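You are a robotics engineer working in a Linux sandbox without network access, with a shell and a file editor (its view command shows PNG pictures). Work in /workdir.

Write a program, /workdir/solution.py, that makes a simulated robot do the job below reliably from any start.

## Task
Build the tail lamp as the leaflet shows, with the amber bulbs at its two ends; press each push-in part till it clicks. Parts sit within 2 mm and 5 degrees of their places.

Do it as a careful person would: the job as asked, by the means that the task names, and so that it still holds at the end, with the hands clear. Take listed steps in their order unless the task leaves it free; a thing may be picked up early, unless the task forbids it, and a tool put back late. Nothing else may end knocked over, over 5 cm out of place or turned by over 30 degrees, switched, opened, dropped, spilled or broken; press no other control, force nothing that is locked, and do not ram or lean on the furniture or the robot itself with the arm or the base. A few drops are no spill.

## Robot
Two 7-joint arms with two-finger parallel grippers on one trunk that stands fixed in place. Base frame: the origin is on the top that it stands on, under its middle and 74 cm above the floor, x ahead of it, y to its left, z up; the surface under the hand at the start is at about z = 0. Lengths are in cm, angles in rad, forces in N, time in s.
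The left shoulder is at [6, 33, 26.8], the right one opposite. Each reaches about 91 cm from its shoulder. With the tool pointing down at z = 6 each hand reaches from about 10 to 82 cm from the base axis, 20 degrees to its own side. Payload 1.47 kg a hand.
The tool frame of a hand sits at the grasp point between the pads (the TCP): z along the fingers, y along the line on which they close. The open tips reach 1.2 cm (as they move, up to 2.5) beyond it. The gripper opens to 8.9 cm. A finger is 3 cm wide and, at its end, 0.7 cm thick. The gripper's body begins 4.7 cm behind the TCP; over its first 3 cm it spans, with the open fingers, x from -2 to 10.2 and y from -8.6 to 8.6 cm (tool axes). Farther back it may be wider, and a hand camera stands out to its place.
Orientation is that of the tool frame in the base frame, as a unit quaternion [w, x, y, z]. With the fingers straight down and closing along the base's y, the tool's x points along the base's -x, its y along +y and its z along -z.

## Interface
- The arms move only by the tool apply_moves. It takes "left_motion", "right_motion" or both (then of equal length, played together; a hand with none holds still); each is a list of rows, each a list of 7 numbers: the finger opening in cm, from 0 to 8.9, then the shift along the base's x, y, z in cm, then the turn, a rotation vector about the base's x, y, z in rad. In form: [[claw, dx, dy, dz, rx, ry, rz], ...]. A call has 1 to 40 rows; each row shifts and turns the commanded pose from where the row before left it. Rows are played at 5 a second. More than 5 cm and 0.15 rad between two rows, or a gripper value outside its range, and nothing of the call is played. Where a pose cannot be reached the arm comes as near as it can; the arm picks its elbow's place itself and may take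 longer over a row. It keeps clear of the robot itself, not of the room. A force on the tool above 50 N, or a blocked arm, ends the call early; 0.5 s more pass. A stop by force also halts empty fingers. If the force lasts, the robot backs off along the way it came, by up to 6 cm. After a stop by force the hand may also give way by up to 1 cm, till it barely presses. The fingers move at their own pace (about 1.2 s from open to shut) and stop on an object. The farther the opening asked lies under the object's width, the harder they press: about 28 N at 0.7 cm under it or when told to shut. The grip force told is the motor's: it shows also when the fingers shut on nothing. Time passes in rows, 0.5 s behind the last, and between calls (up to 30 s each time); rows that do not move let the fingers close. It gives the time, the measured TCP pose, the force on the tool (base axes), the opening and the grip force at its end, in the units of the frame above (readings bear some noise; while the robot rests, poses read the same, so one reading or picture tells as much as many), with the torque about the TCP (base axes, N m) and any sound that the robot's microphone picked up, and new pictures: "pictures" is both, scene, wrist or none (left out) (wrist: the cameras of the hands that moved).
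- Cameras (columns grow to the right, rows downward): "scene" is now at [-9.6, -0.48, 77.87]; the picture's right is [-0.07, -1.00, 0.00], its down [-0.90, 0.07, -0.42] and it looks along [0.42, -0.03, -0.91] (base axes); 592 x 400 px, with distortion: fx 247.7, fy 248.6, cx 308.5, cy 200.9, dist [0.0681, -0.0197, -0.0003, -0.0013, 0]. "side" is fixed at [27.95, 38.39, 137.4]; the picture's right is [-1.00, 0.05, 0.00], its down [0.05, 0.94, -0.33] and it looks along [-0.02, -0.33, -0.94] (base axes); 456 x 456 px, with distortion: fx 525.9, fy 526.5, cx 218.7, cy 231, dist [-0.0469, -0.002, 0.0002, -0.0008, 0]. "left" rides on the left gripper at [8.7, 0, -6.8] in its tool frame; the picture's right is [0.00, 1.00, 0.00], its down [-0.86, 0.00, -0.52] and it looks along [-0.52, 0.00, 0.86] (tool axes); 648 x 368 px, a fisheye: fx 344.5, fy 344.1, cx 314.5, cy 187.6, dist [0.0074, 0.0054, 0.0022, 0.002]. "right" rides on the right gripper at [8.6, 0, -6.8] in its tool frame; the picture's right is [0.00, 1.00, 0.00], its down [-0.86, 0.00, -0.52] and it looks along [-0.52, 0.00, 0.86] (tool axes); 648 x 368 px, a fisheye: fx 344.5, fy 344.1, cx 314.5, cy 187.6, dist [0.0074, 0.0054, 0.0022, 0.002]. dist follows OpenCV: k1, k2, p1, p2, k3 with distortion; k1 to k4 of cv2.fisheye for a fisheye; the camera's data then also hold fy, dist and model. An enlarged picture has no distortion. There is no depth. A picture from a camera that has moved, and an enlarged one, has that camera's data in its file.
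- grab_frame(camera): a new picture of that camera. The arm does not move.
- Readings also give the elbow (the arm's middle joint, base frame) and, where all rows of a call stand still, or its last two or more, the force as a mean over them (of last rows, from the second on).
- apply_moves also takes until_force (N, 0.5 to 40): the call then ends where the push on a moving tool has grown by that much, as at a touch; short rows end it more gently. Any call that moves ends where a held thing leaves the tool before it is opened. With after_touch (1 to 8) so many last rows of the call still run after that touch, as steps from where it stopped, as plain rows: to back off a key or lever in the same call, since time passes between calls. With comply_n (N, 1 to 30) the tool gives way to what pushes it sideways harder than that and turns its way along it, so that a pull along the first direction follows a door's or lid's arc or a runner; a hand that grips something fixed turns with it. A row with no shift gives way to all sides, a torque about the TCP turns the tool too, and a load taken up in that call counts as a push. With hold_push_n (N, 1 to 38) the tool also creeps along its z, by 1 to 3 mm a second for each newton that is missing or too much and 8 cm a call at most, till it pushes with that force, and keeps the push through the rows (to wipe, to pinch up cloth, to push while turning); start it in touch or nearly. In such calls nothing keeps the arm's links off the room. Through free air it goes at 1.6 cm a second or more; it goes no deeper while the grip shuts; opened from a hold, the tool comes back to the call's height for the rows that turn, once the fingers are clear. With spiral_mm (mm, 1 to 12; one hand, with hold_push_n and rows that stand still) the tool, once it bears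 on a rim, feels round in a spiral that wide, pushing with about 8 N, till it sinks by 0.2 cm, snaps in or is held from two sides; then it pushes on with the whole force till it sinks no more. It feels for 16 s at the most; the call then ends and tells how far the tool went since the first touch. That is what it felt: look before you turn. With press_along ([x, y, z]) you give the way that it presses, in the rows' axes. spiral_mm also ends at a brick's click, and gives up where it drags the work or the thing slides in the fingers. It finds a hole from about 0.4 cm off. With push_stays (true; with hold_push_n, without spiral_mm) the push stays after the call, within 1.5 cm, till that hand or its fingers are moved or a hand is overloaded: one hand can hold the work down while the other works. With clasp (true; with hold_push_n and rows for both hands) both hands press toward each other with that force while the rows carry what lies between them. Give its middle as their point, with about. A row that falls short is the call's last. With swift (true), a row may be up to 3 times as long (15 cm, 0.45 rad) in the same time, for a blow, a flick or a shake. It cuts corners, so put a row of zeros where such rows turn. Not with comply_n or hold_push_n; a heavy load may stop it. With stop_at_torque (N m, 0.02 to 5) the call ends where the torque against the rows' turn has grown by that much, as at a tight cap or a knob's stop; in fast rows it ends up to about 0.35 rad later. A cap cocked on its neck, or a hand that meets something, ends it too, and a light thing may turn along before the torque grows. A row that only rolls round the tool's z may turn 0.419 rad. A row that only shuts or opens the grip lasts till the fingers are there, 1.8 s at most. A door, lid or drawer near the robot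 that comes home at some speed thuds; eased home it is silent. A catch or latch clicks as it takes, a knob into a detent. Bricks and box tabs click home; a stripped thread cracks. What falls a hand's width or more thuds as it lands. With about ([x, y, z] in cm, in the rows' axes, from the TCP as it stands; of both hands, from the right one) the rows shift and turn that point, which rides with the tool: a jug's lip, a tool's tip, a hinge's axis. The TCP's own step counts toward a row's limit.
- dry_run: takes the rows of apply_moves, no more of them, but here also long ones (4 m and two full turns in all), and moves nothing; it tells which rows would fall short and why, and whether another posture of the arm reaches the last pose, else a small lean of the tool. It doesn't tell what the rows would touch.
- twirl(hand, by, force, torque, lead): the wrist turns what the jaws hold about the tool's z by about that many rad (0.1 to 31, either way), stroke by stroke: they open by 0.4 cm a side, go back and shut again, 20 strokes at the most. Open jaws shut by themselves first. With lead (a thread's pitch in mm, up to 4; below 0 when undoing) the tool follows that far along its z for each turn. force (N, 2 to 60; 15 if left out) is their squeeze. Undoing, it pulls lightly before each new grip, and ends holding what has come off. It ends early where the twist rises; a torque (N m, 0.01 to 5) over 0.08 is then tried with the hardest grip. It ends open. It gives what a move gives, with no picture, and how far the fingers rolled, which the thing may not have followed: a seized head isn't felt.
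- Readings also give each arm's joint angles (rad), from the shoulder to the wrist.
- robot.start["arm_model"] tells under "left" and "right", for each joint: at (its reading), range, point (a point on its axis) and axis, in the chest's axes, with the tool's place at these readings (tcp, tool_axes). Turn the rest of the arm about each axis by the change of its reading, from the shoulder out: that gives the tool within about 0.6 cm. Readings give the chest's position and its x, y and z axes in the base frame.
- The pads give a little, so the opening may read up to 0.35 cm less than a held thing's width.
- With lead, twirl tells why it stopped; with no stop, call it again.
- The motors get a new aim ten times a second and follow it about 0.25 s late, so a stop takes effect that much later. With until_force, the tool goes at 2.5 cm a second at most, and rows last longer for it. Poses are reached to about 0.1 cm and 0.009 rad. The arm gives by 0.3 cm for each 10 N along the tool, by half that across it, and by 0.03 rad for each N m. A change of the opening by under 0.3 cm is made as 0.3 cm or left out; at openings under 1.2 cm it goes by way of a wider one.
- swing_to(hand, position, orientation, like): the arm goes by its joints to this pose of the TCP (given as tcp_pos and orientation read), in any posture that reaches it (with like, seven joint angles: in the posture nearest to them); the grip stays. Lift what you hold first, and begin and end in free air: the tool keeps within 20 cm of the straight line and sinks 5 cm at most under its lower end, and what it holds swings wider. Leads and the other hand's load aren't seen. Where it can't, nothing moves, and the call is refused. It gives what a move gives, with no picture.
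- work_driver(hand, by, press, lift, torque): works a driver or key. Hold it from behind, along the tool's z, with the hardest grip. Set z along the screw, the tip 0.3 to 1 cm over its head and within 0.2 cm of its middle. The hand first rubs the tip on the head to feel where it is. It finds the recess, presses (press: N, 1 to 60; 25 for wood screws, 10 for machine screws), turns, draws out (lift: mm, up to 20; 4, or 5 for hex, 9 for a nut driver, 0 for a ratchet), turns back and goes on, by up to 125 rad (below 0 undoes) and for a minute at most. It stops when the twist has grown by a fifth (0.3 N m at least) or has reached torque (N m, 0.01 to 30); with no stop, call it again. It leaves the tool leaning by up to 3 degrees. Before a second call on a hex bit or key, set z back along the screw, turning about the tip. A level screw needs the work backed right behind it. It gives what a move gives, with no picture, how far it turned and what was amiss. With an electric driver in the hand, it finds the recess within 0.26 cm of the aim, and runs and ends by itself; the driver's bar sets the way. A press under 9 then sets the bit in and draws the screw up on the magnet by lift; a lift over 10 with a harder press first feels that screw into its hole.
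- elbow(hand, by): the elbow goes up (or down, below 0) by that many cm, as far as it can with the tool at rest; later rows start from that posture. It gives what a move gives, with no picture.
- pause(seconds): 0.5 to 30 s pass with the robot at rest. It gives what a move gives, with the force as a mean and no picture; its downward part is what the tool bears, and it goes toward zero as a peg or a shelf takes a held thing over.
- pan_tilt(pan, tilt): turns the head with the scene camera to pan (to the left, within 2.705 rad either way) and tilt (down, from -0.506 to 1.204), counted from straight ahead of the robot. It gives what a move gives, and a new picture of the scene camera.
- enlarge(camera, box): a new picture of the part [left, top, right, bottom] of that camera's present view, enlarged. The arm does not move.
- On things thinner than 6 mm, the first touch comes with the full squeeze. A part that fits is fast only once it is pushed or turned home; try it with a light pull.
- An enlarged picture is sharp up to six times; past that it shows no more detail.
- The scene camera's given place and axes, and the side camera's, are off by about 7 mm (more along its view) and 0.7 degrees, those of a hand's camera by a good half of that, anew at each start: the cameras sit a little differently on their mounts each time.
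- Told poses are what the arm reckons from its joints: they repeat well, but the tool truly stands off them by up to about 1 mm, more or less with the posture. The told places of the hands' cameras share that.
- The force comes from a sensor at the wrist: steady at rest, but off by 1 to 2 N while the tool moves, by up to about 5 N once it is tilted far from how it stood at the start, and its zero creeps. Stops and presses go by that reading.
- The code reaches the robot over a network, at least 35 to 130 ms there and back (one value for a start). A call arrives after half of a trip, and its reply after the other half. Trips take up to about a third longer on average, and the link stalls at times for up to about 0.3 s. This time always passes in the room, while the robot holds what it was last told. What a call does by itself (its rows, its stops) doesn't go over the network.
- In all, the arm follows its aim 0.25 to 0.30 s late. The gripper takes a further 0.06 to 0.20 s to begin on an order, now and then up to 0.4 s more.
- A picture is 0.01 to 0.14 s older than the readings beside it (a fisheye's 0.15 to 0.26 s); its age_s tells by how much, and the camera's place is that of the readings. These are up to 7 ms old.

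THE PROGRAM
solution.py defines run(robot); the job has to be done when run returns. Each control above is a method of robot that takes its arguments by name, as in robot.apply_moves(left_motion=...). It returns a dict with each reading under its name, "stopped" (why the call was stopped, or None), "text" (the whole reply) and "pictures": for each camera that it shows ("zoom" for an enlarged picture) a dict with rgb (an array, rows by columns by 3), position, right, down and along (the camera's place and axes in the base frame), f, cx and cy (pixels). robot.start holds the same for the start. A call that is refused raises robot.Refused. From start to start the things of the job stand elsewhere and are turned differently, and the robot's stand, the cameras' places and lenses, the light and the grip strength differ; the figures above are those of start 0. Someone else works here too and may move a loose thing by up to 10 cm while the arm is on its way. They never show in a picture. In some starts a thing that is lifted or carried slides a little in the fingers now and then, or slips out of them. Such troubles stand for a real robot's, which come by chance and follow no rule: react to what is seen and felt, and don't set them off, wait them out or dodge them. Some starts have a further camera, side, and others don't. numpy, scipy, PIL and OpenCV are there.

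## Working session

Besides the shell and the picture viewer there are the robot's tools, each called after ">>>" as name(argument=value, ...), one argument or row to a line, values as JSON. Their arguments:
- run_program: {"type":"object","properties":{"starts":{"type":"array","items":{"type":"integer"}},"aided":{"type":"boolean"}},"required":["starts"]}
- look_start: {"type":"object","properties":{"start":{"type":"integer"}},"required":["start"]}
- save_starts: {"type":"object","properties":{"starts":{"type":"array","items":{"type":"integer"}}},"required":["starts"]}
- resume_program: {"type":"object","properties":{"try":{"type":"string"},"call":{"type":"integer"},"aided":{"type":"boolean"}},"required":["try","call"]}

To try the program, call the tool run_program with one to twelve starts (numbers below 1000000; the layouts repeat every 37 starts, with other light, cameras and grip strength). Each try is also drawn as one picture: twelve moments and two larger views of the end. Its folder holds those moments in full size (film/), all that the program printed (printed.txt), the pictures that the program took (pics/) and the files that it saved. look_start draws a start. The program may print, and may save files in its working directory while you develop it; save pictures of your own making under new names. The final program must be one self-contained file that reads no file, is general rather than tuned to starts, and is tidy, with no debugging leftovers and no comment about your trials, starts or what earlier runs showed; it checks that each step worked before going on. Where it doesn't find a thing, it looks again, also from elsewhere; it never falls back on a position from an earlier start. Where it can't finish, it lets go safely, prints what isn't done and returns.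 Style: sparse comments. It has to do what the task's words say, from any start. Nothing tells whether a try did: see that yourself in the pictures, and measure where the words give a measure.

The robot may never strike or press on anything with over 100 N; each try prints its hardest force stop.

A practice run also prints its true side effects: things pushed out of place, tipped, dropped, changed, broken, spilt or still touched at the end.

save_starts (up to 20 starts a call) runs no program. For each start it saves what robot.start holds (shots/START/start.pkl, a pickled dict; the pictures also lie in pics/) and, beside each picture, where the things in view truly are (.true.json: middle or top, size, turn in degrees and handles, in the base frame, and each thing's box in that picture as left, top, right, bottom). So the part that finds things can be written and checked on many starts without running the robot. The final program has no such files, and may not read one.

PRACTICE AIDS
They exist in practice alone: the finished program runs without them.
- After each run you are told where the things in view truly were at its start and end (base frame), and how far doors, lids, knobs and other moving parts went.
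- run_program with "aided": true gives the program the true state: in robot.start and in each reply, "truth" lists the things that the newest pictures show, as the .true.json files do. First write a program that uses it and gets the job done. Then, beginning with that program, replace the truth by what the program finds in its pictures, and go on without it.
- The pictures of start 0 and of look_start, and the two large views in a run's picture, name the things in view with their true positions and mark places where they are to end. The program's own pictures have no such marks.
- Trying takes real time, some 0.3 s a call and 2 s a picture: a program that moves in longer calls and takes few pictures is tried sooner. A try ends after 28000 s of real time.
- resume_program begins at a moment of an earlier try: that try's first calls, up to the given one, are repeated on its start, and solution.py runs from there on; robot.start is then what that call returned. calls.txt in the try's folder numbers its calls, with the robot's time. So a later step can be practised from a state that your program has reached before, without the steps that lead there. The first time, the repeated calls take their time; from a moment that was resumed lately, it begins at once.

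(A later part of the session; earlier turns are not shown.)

View /workdir/pics/m.png

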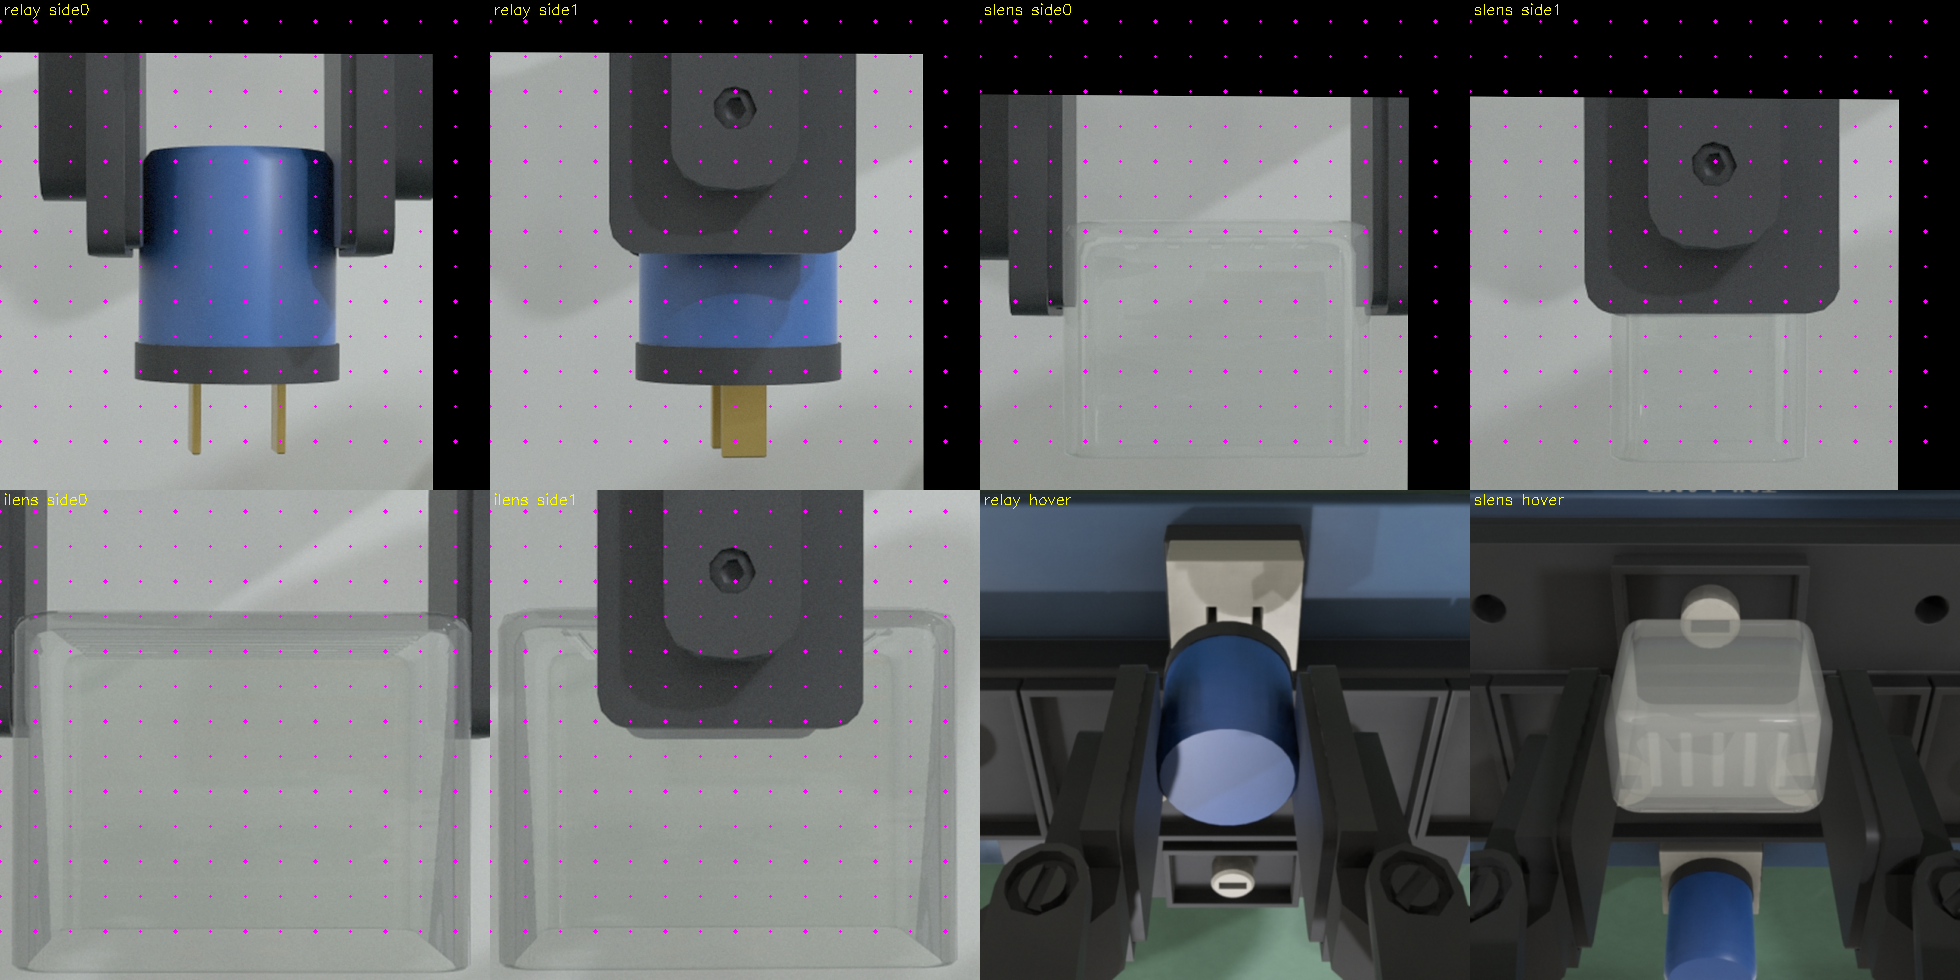

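```bash
cd /workdir; ls; ls src dev runs; wc -l src/*.py
```

```text
dev
pics
runs
shots
solution.py
src
start0
truthsum.py
dev:
cal1.pkl
cal1.py
cal2.pkl
cal2.py
cell0.py
e1.py
e2.py
e3.py
e4.py
e5.py
e6.py
e7.py
explib.py
kin0.py
m2.py
meas.py
meas2.py
mk.sh
mont.py
mounts.pkl
off.py
t.py
t_cal.py
vb.py
walls.py

runs:
002_start1
003_start0
004_start9
005_start9
006_start2
006_start4
006_start9
007_start0
007_start1
007_start3
008_start12
009_start10
009_start11
009_start13
009_start16
009_start17
009_start2
009_start4
009_start7
009_start8
009_start9
010_start9
011_start9
012_start12
012_start18
013_start9
014_start9

src:
a_geom.py
b_kin.py
c_view.py
d_lamp.py
e_arm.py
  156 src/a_geom.py
   92 src/b_kin.py
  135 src/c_view.py
  104 src/d_lamp.py
  150 src/e_arm.py
  637 total
```

```bash
cd /workdir; cat src/a_geom.py src/b_kin.py
```

```text
"""Builds the tail lamp: finds every part by fitting its shape to the pictures, then fits them in the leaflet's order."""
import cv2
import numpy as np
from scipy.spatial import ConvexHull
from scipy.spatial.transform import Rotation

X, Y, Z = np.eye(3)
TAU = 2 * np.pi


# ---------------------------------------------------------------- geometry (cm, rad; poses are 4 x 4)

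def turn(vector):
    return cv2.Rodrigues(np.asarray(vector, float))[0]


def rotvec(R):
    return Rotation.from_matrix(R).as_rotvec()


def pose(position=(0, 0, 0), R=None):
    T = np.eye(4)
    T[:3, 3] = position
    if R is not None:
        T[:3, :3] = R
    return T


def inv(T):
    return pose(-T[:3, :3].T @ T[:3, 3], T[:3, :3].T)


def move(T, points):
    return np.asarray(points, float) @ T[:3, :3].T + T[:3, 3]


def shifted(T, by):
    return pose(T[:3, 3] + by, T[:3, :3])


def nudged(T, step):
    return T @ pose(step[:3], turn(step[3:]))


def difference(A, B):
    D = inv(A) @ B
    return np.r_[D[:3, 3], rotvec(D[:3, :3])]


def norm(v):
    return np.linalg.norm(v, axis=-1)


def unit(v):
    return v / np.maximum(norm(v), 1e-9)[..., None]


def wrap(angle, period=TAU):
    return (angle + period / 2) % period - period / 2


def heading(T):
    return np.arctan2(T[1, 0], T[0, 0])


def tilt(T):
    return np.arccos(np.clip(T[2, 2], -1, 1))


def ring(r, z, x=0.0, y=0.0, n=48):
    a = np.arange(n) * TAU / n
    return np.c_[x + r * np.cos(a), y + r * np.sin(a), np.full(n, z)]


def lathe(*profile, x=0.0, y=0.0, n=48):
    return np.vstack([ring(r, z, x, y, n) for r, z in profile])


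def oblong(hx, hy, z, x=0.0, y=0.0, r=0.0):
    a = np.linspace(0, TAU / 4, 6 if r else 1)
    corners = [np.c_[sx * (hx - r) + r * np.cos(a + k * TAU / 4), sy * (hy - r) + r * np.sin(a + k * TAU / 4)]
               for k, (sx, sy) in enumerate(((1, 1), (-1, 1), (-1, -1), (1, -1)))]
    flat = np.vstack(corners) + (x, y)
    return np.c_[flat, np.full(len(flat), z)]


def block(hx, hy, z0, z1, x=0.0, y=0.0, r=0.0):
    return np.vstack([oblong(hx, hy, z0, x, y, r), oblong(hx, hy, z1, x, y, r)])


def along(corners, step, closed=True):
    """Evenly spaced points on a polyline, with the line's direction at each."""
    line = np.vstack([corners, corners[:1]]) if closed else np.asarray(corners, float)
    legs = np.diff(line, axis=0)
    ends = np.r_[0, np.cumsum(norm(legs))]
    n = max(2, int(ends[-1] / step))
    at = (np.arange(n) + 0.5) * ends[-1] / n
    k = np.searchsorted(ends, at) - 1
    ways = unit(legs[k])
    return line[k] + ways * (at - ends[k])[:, None], ways


class Solid:
    """A convex piece of a shape."""

    def __init__(self, corners, drawn=True):
        hull = ConvexHull(corners)
        self.corners, self.drawn = corners[hull.vertices], drawn
        self.planes = np.unique(hull.equations.round(5), axis=0)
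        self.middle = self.corners.mean(0)
        self.radius = norm(self.corners - self.middle).max()

    def silhouette(self, eye):
        ahead = unit(self.middle - eye)
        side = unit(np.cross(ahead, (0.13, 0.27, 0.95) if abs(ahead[2]) < 0.8 else X))
        seen = (self.corners - eye) @ np.c_[side, np.cross(ahead, side), ahead]
        flat = (1000 * seen[:, :2] / np.maximum(seen[:, 2:], 0.1)).astype(np.float32)
        return self.corners[cv2.convexHull(flat, returnPoints=False)[:, 0]]

    def hides(self, eye, points, margin=-0.015):
        rays = points - eye
        out = norm(np.cross(unit(rays), self.middle - eye)) < self.radius + abs(margin)
        if out.any():
            room = margin - self.planes[:, :3] @ eye - self.planes[:, 3]
            rate = rays[out] @ self.planes[:, :3].T
            t = room / np.where(np.abs(rate) < 1e-9, 1e-9, rate)
            first = np.where(rate < -1e-9, t, 0).max(1)
            out[out] = first < np.minimum(np.where(rate > -1e-9, t, 1).min(1), 1)
        return out

    def depth(self, points):
        return -(points @ self.planes[:, :3].T + self.planes[:, 3]).max(1)


class Shape:
    """Convex solids, whose silhouettes show as edges, and further closed curves that do."""

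    def __init__(self, solids, curves=(), hidden=()):
        self.solids = [Solid(s) for s in solids] + [Solid(s, False) for s in hidden]
        self.curves = list(curves)
        self.corners = np.vstack([s.corners for s in self.solids])
        self.middle = (self.corners.min(0) + self.corners.max(0)) / 2
        self.radius = norm(self.corners - self.middle).max()

    def hides(self, eye, points, margin=-0.015):
        return np.any([s.hides(eye, points, margin) for s in self.solids], axis=0)

    def edges(self, eye, step, outline=False):
        """Points on the edges seen from eye, and their directions; with outline, only those against the background."""
        lines = [along(s.silhouette(eye), step) for s in self.solids if s.drawn]
        lines += [] if outline else [along(c, step) for c in self.curves]
        points, ways = (np.vstack(x) for x in zip(*lines))
        seen = ~self.hides(eye, points)
        if outline:
            seen &= ~np.any([s.hides(eye, 2 * points - eye) for s in self.solids if s.drawn], axis=0)
        return points[seen], ways[seen]


# ---------------------------------------------------------------- the arms and the room

SHOULDER = {"left": np.array([6, 33, 26.8]), "right": np.array([6, -33, 26.8])}
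SIGNS = {"left": np.array([-1, 1, -1, 1, -1, 1, -1.0]), "right": np.ones(7)}
UPPER, FORE, WRIST, HAND = np.array([[5.25, 0, 29.3], [-7.75, 0, 34.25], [-7.6, 0, 9.7], [0, 0, 14.98]])
LOWEST = np.array([-3.05, -1.5, -3.05, 0.0, -2.4, -0.7, -3.05])
HIGHEST = np.array([3.05, 2.05, 3.05, 3.02, 2.4, 3.1, 3.05])
FLANGE = np.diag([-1.0, -1, 1])
DOWN = np.diag([-1.0, 1, -1])
CAMERA = pose((8.66, 0, -6.78), turn(Y * -0.544) @ turn(Z * TAU / 4))
OPEN = 8.9
# Balls that cover an arm: link, place on it, radius toward the room, radius toward the robot.
BALLS = np.array([
    (0, 0, 0, 10, 10.5, 5), (0, 0, 0, 20, 10, 5), (0, 5.25, 0, 29.3, 12, 8),
    (1, -7.75, 0, 8, 11, 7), (1, -7.75, 0, 17, 7.5, 5), (1, -7.75, 0, 26, 8, 5),
    (2, 0, 0, 0, 9, 6), (2, -7.6, 0, 0, 7, 5), (2, -7.6, 0, 7, 4.5, 4.2),
    (3, 0, 0, -13, 4.5, 4.2), (3, 0, 2.2, -8.5, 3.8, 3.6), (3, 0, -2.2, -8.5, 3.8, 3.6),
    (3, 0, 6, -4.5, 2.6, 2.2), (3, 0, -6, -4.5, 2.6, 2.2), (3, 9.3, 0, -7.8, 2.6, 2.4), (3, 6, 0, -13, 2.5, 2.5)])
LINK = BALLS[:, 0].astype(int)


def spin(axis, angles):
    c, s = np.cos(angles), np.sin(angles)
    R = np.zeros(np.shape(angles) + (3, 3))
    i, j = (axis + 1) % 3, (axis + 2) % 3
    R[..., axis, axis], R[..., i, i], R[..., j, j], R[..., j, i], R[..., i, j] = 1, c, c, s, -s
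    return R


def links(side, q):
    """Origins and axes of the upper arm, forearm, wrist and tool for each row of joint angles."""
    q = np.atleast_2d(q) * SIGNS[side]
    upper = spin(2, q[:, 0]) @ spin(1, q[:, 1]) @ spin(2, q[:, 2])
    fore = upper @ spin(1, q[:, 3])
    wrist = fore @ spin(2, q[:, 4]) @ spin(1, q[:, 5])
    tool = wrist @ spin(2, q[:, 6]) @ FLANGE
    steps = np.stack([0 * upper[:, 0] + SHOULDER[side], upper @ UPPER, fore @ FORE, wrist @ WRIST + tool @ HAND], 1)
    return steps.cumsum(1), np.stack([upper, fore, wrist, tool], 1)


def balls(side, q):
    origins, axes = links(side, q)
    return origins[:, LINK] + np.einsum("nbij,bj->nbi", axes[:, LINK], BALLS[:, 1:4])


def postures(side, T, n=120):
    """All joint angles that put the tool at T, one family for each angle of the last joint."""
    q7 = np.linspace(-2.95, 2.95, n)
    wrist = T[:3, :3] @ FLANGE @ spin(2, -q7)
    reach = T[:3, 3] - T[:3, :3] @ HAND - wrist @ WRIST - SHOULDER[side]
    bend = ((reach ** 2).sum(1) - UPPER @ UPPER - FORE @ FORE) / (2 * norm(UPPER) * norm(FORE))
    q4 = np.arccos(np.clip(bend, -1, 1)) + np.arctan2(UPPER[0], UPPER[2]) - np.arctan2(FORE[0], FORE[2])
    in_fore, in_wrist = spin(1, -q4) @ UPPER + FORE, np.einsum("nji,nj->ni", wrist, reach)
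    sine = -in_wrist[:, 1] / np.minimum(in_fore[:, 0], -1e-6)
    valid = (np.abs(bend) < 1) & (np.abs(sine) < 1)
    found = []
    for q5 in (np.arcsin(np.clip(sine, -1, 1)), wrap(np.pi - np.arcsin(np.clip(sine, -1, 1)))):
        q6 = wrap(np.arctan2(in_fore[:, 0] * np.cos(q5), in_fore[:, 2]) - np.arctan2(in_wrist[:, 0], in_wrist[:, 2]))
        R = wrist @ spin(1, -q6) @ spin(2, -q5) @ spin(1, -q4)
        for s in (1, -1):
            shoulder = (np.arctan2(s * R[:, 1, 2], s * R[:, 0, 2]), s * np.arccos(np.clip(R[:, 2, 2], -1, 1)),
                        np.arctan2(s * R[:, 2, 1], -s * R[:, 2, 0]))
            found.append(np.stack([*shoulder, q4, q5, q6, q7], 1)[valid])
    q = np.vstack(found) * SIGNS[side]
    return q[((q > LOWEST + 0.06) & (q < HIGHEST - 0.06)).all(1)]


class Room:
    """What the arms must keep off: the table, two walls, the leaflet and the robot's own columns."""

    def __init__(self):
        self.right, self.back, self.left = -52.0, 66.0, 54.0
        self.leaflet = (49.0, -30.0, 40.0)

    def gap(self, points, radius):
        x, y, z = np.moveaxis(points, -1, 0)
        foot, y0, y1 = self.leaflet
        outside = np.stack([(foot - x) * 0.857 + z * 0.515, y0 - y, y - y1, z - 26])
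        leaflet = np.where(outside.max(0) > 0, norm(np.moveaxis(np.maximum(outside, 0), 0, -1)), outside.max(0))
        shelf = np.maximum(self.left + 5 - y, z - 16)
        return np.min([y - self.right, self.back - x, leaflet, shelf, z], axis=0) - radius

    @staticmethod
    def gap_to_robot(points, radius, side=None):
        x, y, z = np.moveaxis(points, -1, 0)
        gaps = [np.hypot(x + np.maximum(z - 30, 0) * 0.18, y) - np.where(z < 3, 6.5, np.where(z > 62, 9, 3.5))]
        for name, (sx, sy, sz) in SHOULDER.items():
            wide = np.where(z < 2.5, 6.6, 5.2 if name == side else np.where(z < 18, 5.2, 10))
            gaps.append(np.hypot(np.hypot(x - sx, y - sy), np.maximum(z - sz, 0)) - wide)
        return np.min(gaps, axis=0) - radius
```

```bash
cd /workdir; cat src/c_view.py src/d_lamp.py
```

```text
# ---------------------------------------------------------------- pictures

class View:
    """An enlarged picture. Colours are kept as logarithms, so that a shadow only shifts them."""

    def __init__(self, picture, mount=np.eye(4), white=np.zeros(3)):
        U, _, W = np.linalg.svd(np.c_[picture["right"], picture["down"], picture["along"]])
        self.told = pose(picture["position"], U @ W)
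        self.pose = self.told @ mount
        self.f, self.centre = picture["f"], np.array([picture["cx"], picture["cy"]])
        self.size = np.array(picture["rgb"].shape[1::-1])
        self.tone = (np.log(cv2.GaussianBlur(picture["rgb"].astype(np.float32), (0, 0), 0.8) + 10) - white).astype(np.float32)
        self.free = np.ones(self.tone.shape[:2], np.uint8)
        self.maps = {}

    @property
    def eye(self):
        return self.pose[:3, 3]

    def project(self, points, camera=None):
        seen = move(inv(self.pose if camera is None else camera), points)
        return self.f * seen[..., :2] / np.maximum(seen[..., 2:], 0.5) + self.centre

    def scale(self, point):
        """Pixels to the centimetre at that point."""
        return self.f / max((point - self.eye) @ self.pose[:3, 2], 0.5)

    def ground(self, pixels, z=0.0):
        rays = np.c_[(np.atleast_2d(pixels) - self.centre) / self.f, np.ones(len(np.atleast_2d(pixels)))] @ self.pose[:3, :3].T
        return self.eye + rays * (z - self.eye[2]) / np.minimum(rays[:, 2:], -0.05)

    def map(self, cue):
        if cue not in self.maps:
            self.maps[cue] = cue(*np.moveaxis(self.tone, 2, 0)).astype(np.float32)
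        return self.maps[cue]

    def sees(self, pixels):
        return sample(self.free, pixels, cv2.BORDER_CONSTANT) > 0

    def cover(self, shape, T, margin):
        """Leaves out the part of the picture that this shape takes up."""
        taken = paint(np.zeros_like(self.free), [self.project(move(T, s.corners)) for s in shape.solids])
        reach = 1 + int(margin * self.scale(move(T, shape.middle)))
        self.free &= 1 - cv2.dilate(taken, np.ones((2 * reach + 1,) * 2, np.uint8))


def sample(image, pixels, border=cv2.BORDER_REPLICATE):
    flat = np.asarray(pixels, np.float32).reshape(-1, 2)
    padded = np.resize(flat, (len(flat) // 512 + 1, 512, 2)) if len(flat) else np.zeros((1, 512, 2), np.float32)
    values = cv2.remap(image, padded, None, cv2.INTER_LINEAR, borderMode=border)
    return values.reshape(-1, *image.shape[2:])[:len(flat)].reshape(np.shape(pixels)[:-1] + image.shape[2:])


def paint(image, clouds, value=1):
    for cloud in clouds:
        cv2.fillConvexPoly(image, cv2.convexHull(np.round(np.clip(cloud, -4000, 4000) * 16).astype(np.int32)), value, cv2.LINE_8, 4)
    return image


def blur(image, sigma):
    return cv2.GaussianBlur(image, (0, 0), sigma)


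def ramp(value, zero, one):
    return np.clip((value - zero) / (one - zero), 0, 1)


def light(r, g, b):
    return (r + g + b) / 3


class Match:
    """The picture's edges nearest to those that a shape at T would show; with a cue, where that cue drops outward."""

    def __init__(self, view, shape, T, reach, cue=None):
        self.view = view
        scale = view.scale(move(T, shape.middle))
        points, ways = shape.edges(move(inv(T), view.eye), max(shape.radius / 60, 4 / scale), bool(cue))
        pixels = view.project(move(T, points))
        ways = unit(view.project(move(T, points + 0.01 * ways)) - pixels)
        seen = view.sees(pixels)
        self.points, pixels, ways = points[seen], pixels[seen], ways[seen]
        self.normals = np.c_[-ways[:, 1], ways[:, 0]]
        self.reach = max(reach * scale, 1.5)
        across = np.arange(-np.ceil(self.reach) - 1.5, np.ceil(self.reach) + 1.6, 0.5)
        lines = pixels[:, None] + across[:, None] * self.normals[:, None]
        profile = sum(sample(view.map(cue) if cue else view.tone, lines + k * ways[:, None]) for k in (-1.5, 0, 1.5)) / 3
        step = profile[:, 4:] - profile[:, :-4]
        steep = np.maximum(step, 0) if cue else np.sqrt(step.mean(2) ** 2 + 4 * step.var(2))
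        across = across[3:-3]
        peaks = (steep[:, 1:-1] >= steep[:, 2:]) & (steep[:, 1:-1] > steep[:, :-2])
        liking = peaks * np.sqrt(np.minimum(steep[:, 1:-1], 0.5)) * np.exp(-0.5 * (across / (0.6 * self.reach)) ** 2)
        row, k = np.arange(len(pixels)), liking.argmax(1)
        a, b, c = steep[row, k], steep[row, k + 1], steep[row, k + 2]
        self.offsets = across[k] + np.clip(0.25 * (a - c) / np.minimum(a - 2 * b + c, -1e-6), -0.5, 0.5)
        self.targets = pixels + self.offsets[:, None] * self.normals
        self.weights = ramp(b, 0.012, 0.07) * (liking.max(1) > 0)

    def errors(self, T, camera=None):
        return ((self.view.project(move(T, self.points), camera) - self.targets) * self.normals).sum(1)


def solve(errors, matches, spread, start=None):
    """Robust least squares for a step whose parts are expected within spread of zero."""
    x = np.zeros(len(spread)) if start is None else start
    weights = np.concatenate([m.weights for m in matches])
    reach = np.concatenate([np.full(len(m.weights), m.reach) for m in matches])
    base = errors(x)
    J = np.stack([(errors(x + 1e-4 * e) - base) / 1e-4 for e in np.eye(len(x))], 1)
    step, prior = np.zeros(len(x)), 1 / np.square(spread)
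    for k in range(7):
        width = np.maximum(reach / (1.2 + 0.6 * k), 0.6)
        w = 0.3 * weights / (1 + ((base + J @ step) / width) ** 2) ** 2
        step = -np.linalg.solve(J.T @ (J * w[:, None]) + np.diag(prior), J.T @ (w * base) + prior * x)
    return x + step


def fit(views, shape, T, spread, reaches, cue=None, about=None):
    """Moves a shape onto the pictures' edges. The spread is in the axes of the pose about (the shape's middle)."""
    about = T @ pose(shape.middle) if about is None else about
    held = inv(about) @ T
    x = np.zeros(6)
    for reach in reaches:
        matches = [Match(view, shape, nudged(about, x) @ held, reach, cue) for view in views]
        x = solve(lambda x: np.concatenate([m.errors(nudged(about, x) @ held) for m in matches]), matches, spread, x)
    return nudged(about, x) @ held


def agreement(views, shape, T, within=0.05):
    """The share of the shape's edges that the pictures show."""
    matches = [Match(view, shape, T, 2 * within) for view in views]
    shown = np.concatenate([m.weights * np.exp(-(2 * m.offsets / m.reach) ** 2) for m in matches])
    return shown.sum() / max(len(shown), 20)


# ---------------------------------------------------------------- the housing (origin: on the table, under its middle)

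SOCKETS = (-9.36, -2.77, 2.77, 9.36)
FLOOR, RIM, LEDGE_Y, RELAY_Y, TAB_X, TAB_TOP, PIN_X = 2.8, 3.38, -5.34, 5.54, 14.4, 2.39, 5.84


def housing_shape():
    solids = [lathe((1.11, FLOOR), (1.11, 3.7), (1.03, 3.8), x=x, n=24) for x in SOCKETS]
    solids += [lathe((0.76, FLOOR), (0.76, 3.5), (0.68, 3.6), y=LEDGE_Y, n=24), block(1.71, 1.71, 2.1, 3.29, y=RELAY_Y),
               np.vstack([block(16.05, 7.82, 0.25, 0.85), block(15.8, 7.57, 0, 1.1)]),
               block(16, 1.5, 1.1, TAB_TOP), block(8.24, 2.12, 1.1, FLOOR, y=-5.12)]
    curves = [oblong(0.74, 0.27, 3.8, x) for x in SOCKETS]
    curves += [oblong(0.48, 0.18, 3.6, y=LEDGE_Y), oblong(1.71, 1.71, 3.29, y=RELAY_Y), oblong(5.79, 2.98, RIM),
               oblong(2.41, 1.6, RIM, y=LEDGE_Y), oblong(2.17, 1.36, RIM, y=LEDGE_Y)]
    for s in (-1, 1):
        curves += [ring(0.43, FLOOR, s * PIN_X, LEDGE_Y, 24), ring(0.71, TAB_TOP, s * TAB_X, 0, 24),
                   oblong(0.13, 0.37, 3.29, s * 0.6, RELAY_Y), oblong(2.98, 2.98, RIM, s * SOCKETS[-1])]
    hidden = [block(12.58, 3.22, 1.1, FLOOR), block(1.71, 2.2, 1.1, 2.1, y=RELAY_Y - 0.5),
              block(2.41, 0.12, FLOOR, RIM, y=LEDGE_Y - 1.48), block(2.41, 0.12, FLOOR, RIM, y=LEDGE_Y + 1.48)]
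    for s in (-1, 1):
        hidden += [block(12.58, 0.12, FLOOR, RIM, y=s * 3.1), block(0.12, 3.22, FLOOR, RIM, s * 12.46),
                   block(0.3, 3.22, FLOOR, RIM, s * 6.08), block(0.12, 1.6, FLOOR, RIM, s * 2.29, LEDGE_Y)]
    return Shape(solids, curves, hidden), Shape(solids[:6], (), hidden)


HOUSING, WHITE_PIECES = housing_shape()


def fingertip(opening):
    """How far the fingers reach beyond the TCP."""
    return 5.5 * np.sqrt(1 - ((opening / 2 - 0.9) / 5.5) ** 2) - 2.99


def finger_shape(opening):
    tip, solids = fingertip(opening), []
    for s in (-1, 1):
        for inner, outer, half, end, length, r in ((0, 0.7, 1.6, 0, 4, 0.5), (0.7, 1.2, 0.8, 0.7, 3.6, 0)):
            solids.append(block(half, length / 2, s * (opening / 2 + inner), s * (opening / 2 + outer), 0, tip - end - length / 2, r)[:, [0, 2, 1]])
        solids.append(np.vstack([oblong(1.5, 1.3, tip - 4, 0, s * (opening / 2 + 1.7)), oblong(1.5, 2.6, -6, 0, s * (opening / 4 + 3.6))]))
    return Shape(solids)


def plan_of(view, image, middle, half, z, step):
    """The picture laid flat on the plane at that height; rows run along y and columns along x."""
    xs, ys = (middle[k] + np.arange(-half[k], half[k] + 1e-6, step) for k in (0, 1))
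    grid = np.stack([*np.meshgrid(xs, ys), np.full((len(ys), len(xs)), z)], -1)
    pixels = view.project(grid)
    return grid, sample(image, pixels), view.sees(pixels)


def spot_housing(view, middle, span, yaws):
    """Finds the housing by its white sockets on black."""
    step, pad = 0.2, 10.0
    grid, shade, seen = plan_of(view, view.map(light), middle, np.add(span, pad), 3.6, step)
    black = np.percentile(shade[seen], 5)
    bright = blur((ramp(shade, black + 0.7, black + 1.0) * seen).astype(np.float32), 0.6 / step)
    dark = blur((ramp(shade, black + 0.8, black + 0.5) * seen).astype(np.float32), 0.3 / step)
    spots = np.array([(x, 0, 0) for x in SOCKETS] + [(0, LEDGE_Y, 0), (0, RELAY_Y, 0)])
    ground = np.array([(x, y, 0) for x in SOCKETS for y in (-2, 2)] + [(x, LEDGE_Y, 0) for x in (-6, -3, 3, 6)])
    n, best = int(pad / step), (-np.inf, None)
    for yaw in yaws:
        R = turn(Z * yaw)
        score = np.prod([np.mean([image[n + j:len(image) - n + j, n + i:image.shape[1] - n + i]
                                  for i, j, _ in np.round(points @ R.T / step).astype(int)], axis=0)
                         for image, points in ((bright, spots), (dark, ground))], axis=0)
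        j, i = np.unravel_index(score.argmax(), score.shape)
        if score[j, i] > best[0]:
            best = (score[j, i], pose((*grid[n + j, n + i, :2], 0), R))
    return best[1] if best[0] > 0.25 else None


def calibrate(views, rough):
    """The hand camera's true place on its mount, and the housing's pose, from views all round the housing."""
    placed = []
    for view in views:
        T = spot_housing(view, rough[:2, 3], (4, 4), heading(rough) + np.arange(-0.12, 0.121, 0.015))
        if T is None:
            return None
        T = fit([view], WHITE_PIECES, T, (0.5, 0.5, 0.8, 0.008, 0.008, 0.03), (0.7, 0.5, 0.3, 0.2), light)
        placed.append(fit([view], HOUSING, T, (0.1, 0.1, 0.2, 0.008, 0.008, 0.005), (0.12, 0.1)))
    spread = np.r_[0.5, 0.5, 0.5, 0.008, 0.008, 0.008, 2, 2, 0.01, 1e-4, 1e-4, 0.05, np.full(3 * len(views), 0.03)]

    def scene(x):
        cameras = [shifted(nudged(view.told, x[:6]), x[12 + 3 * k:15 + 3 * k]) for k, view in enumerate(views)]
        return cameras, nudged(rough, x[6:12])

    def errors(x):
        cameras, T = scene(x)
        return np.concatenate([m.errors(T, camera) for m, camera in zip(matches, cameras)])

    matches, x = [Match(view, HOUSING, T, 0.1) for view, T in zip(views, placed)], np.zeros(len(spread))
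    for reach in (200, 40, 8, 2):
        for m in matches:
            m.reach = reach
        x = solve(errors, matches, spread, x)
    for reach in (0.12, 0.08):
        cameras, T = scene(x)
        for view, camera in zip(views, cameras):
            view.pose = camera
        matches = [Match(view, HOUSING, T, reach) for view in views]
        x = solve(errors, matches, spread, x)
    return nudged(np.eye(4), x[:6]), scene(x)[1]
```

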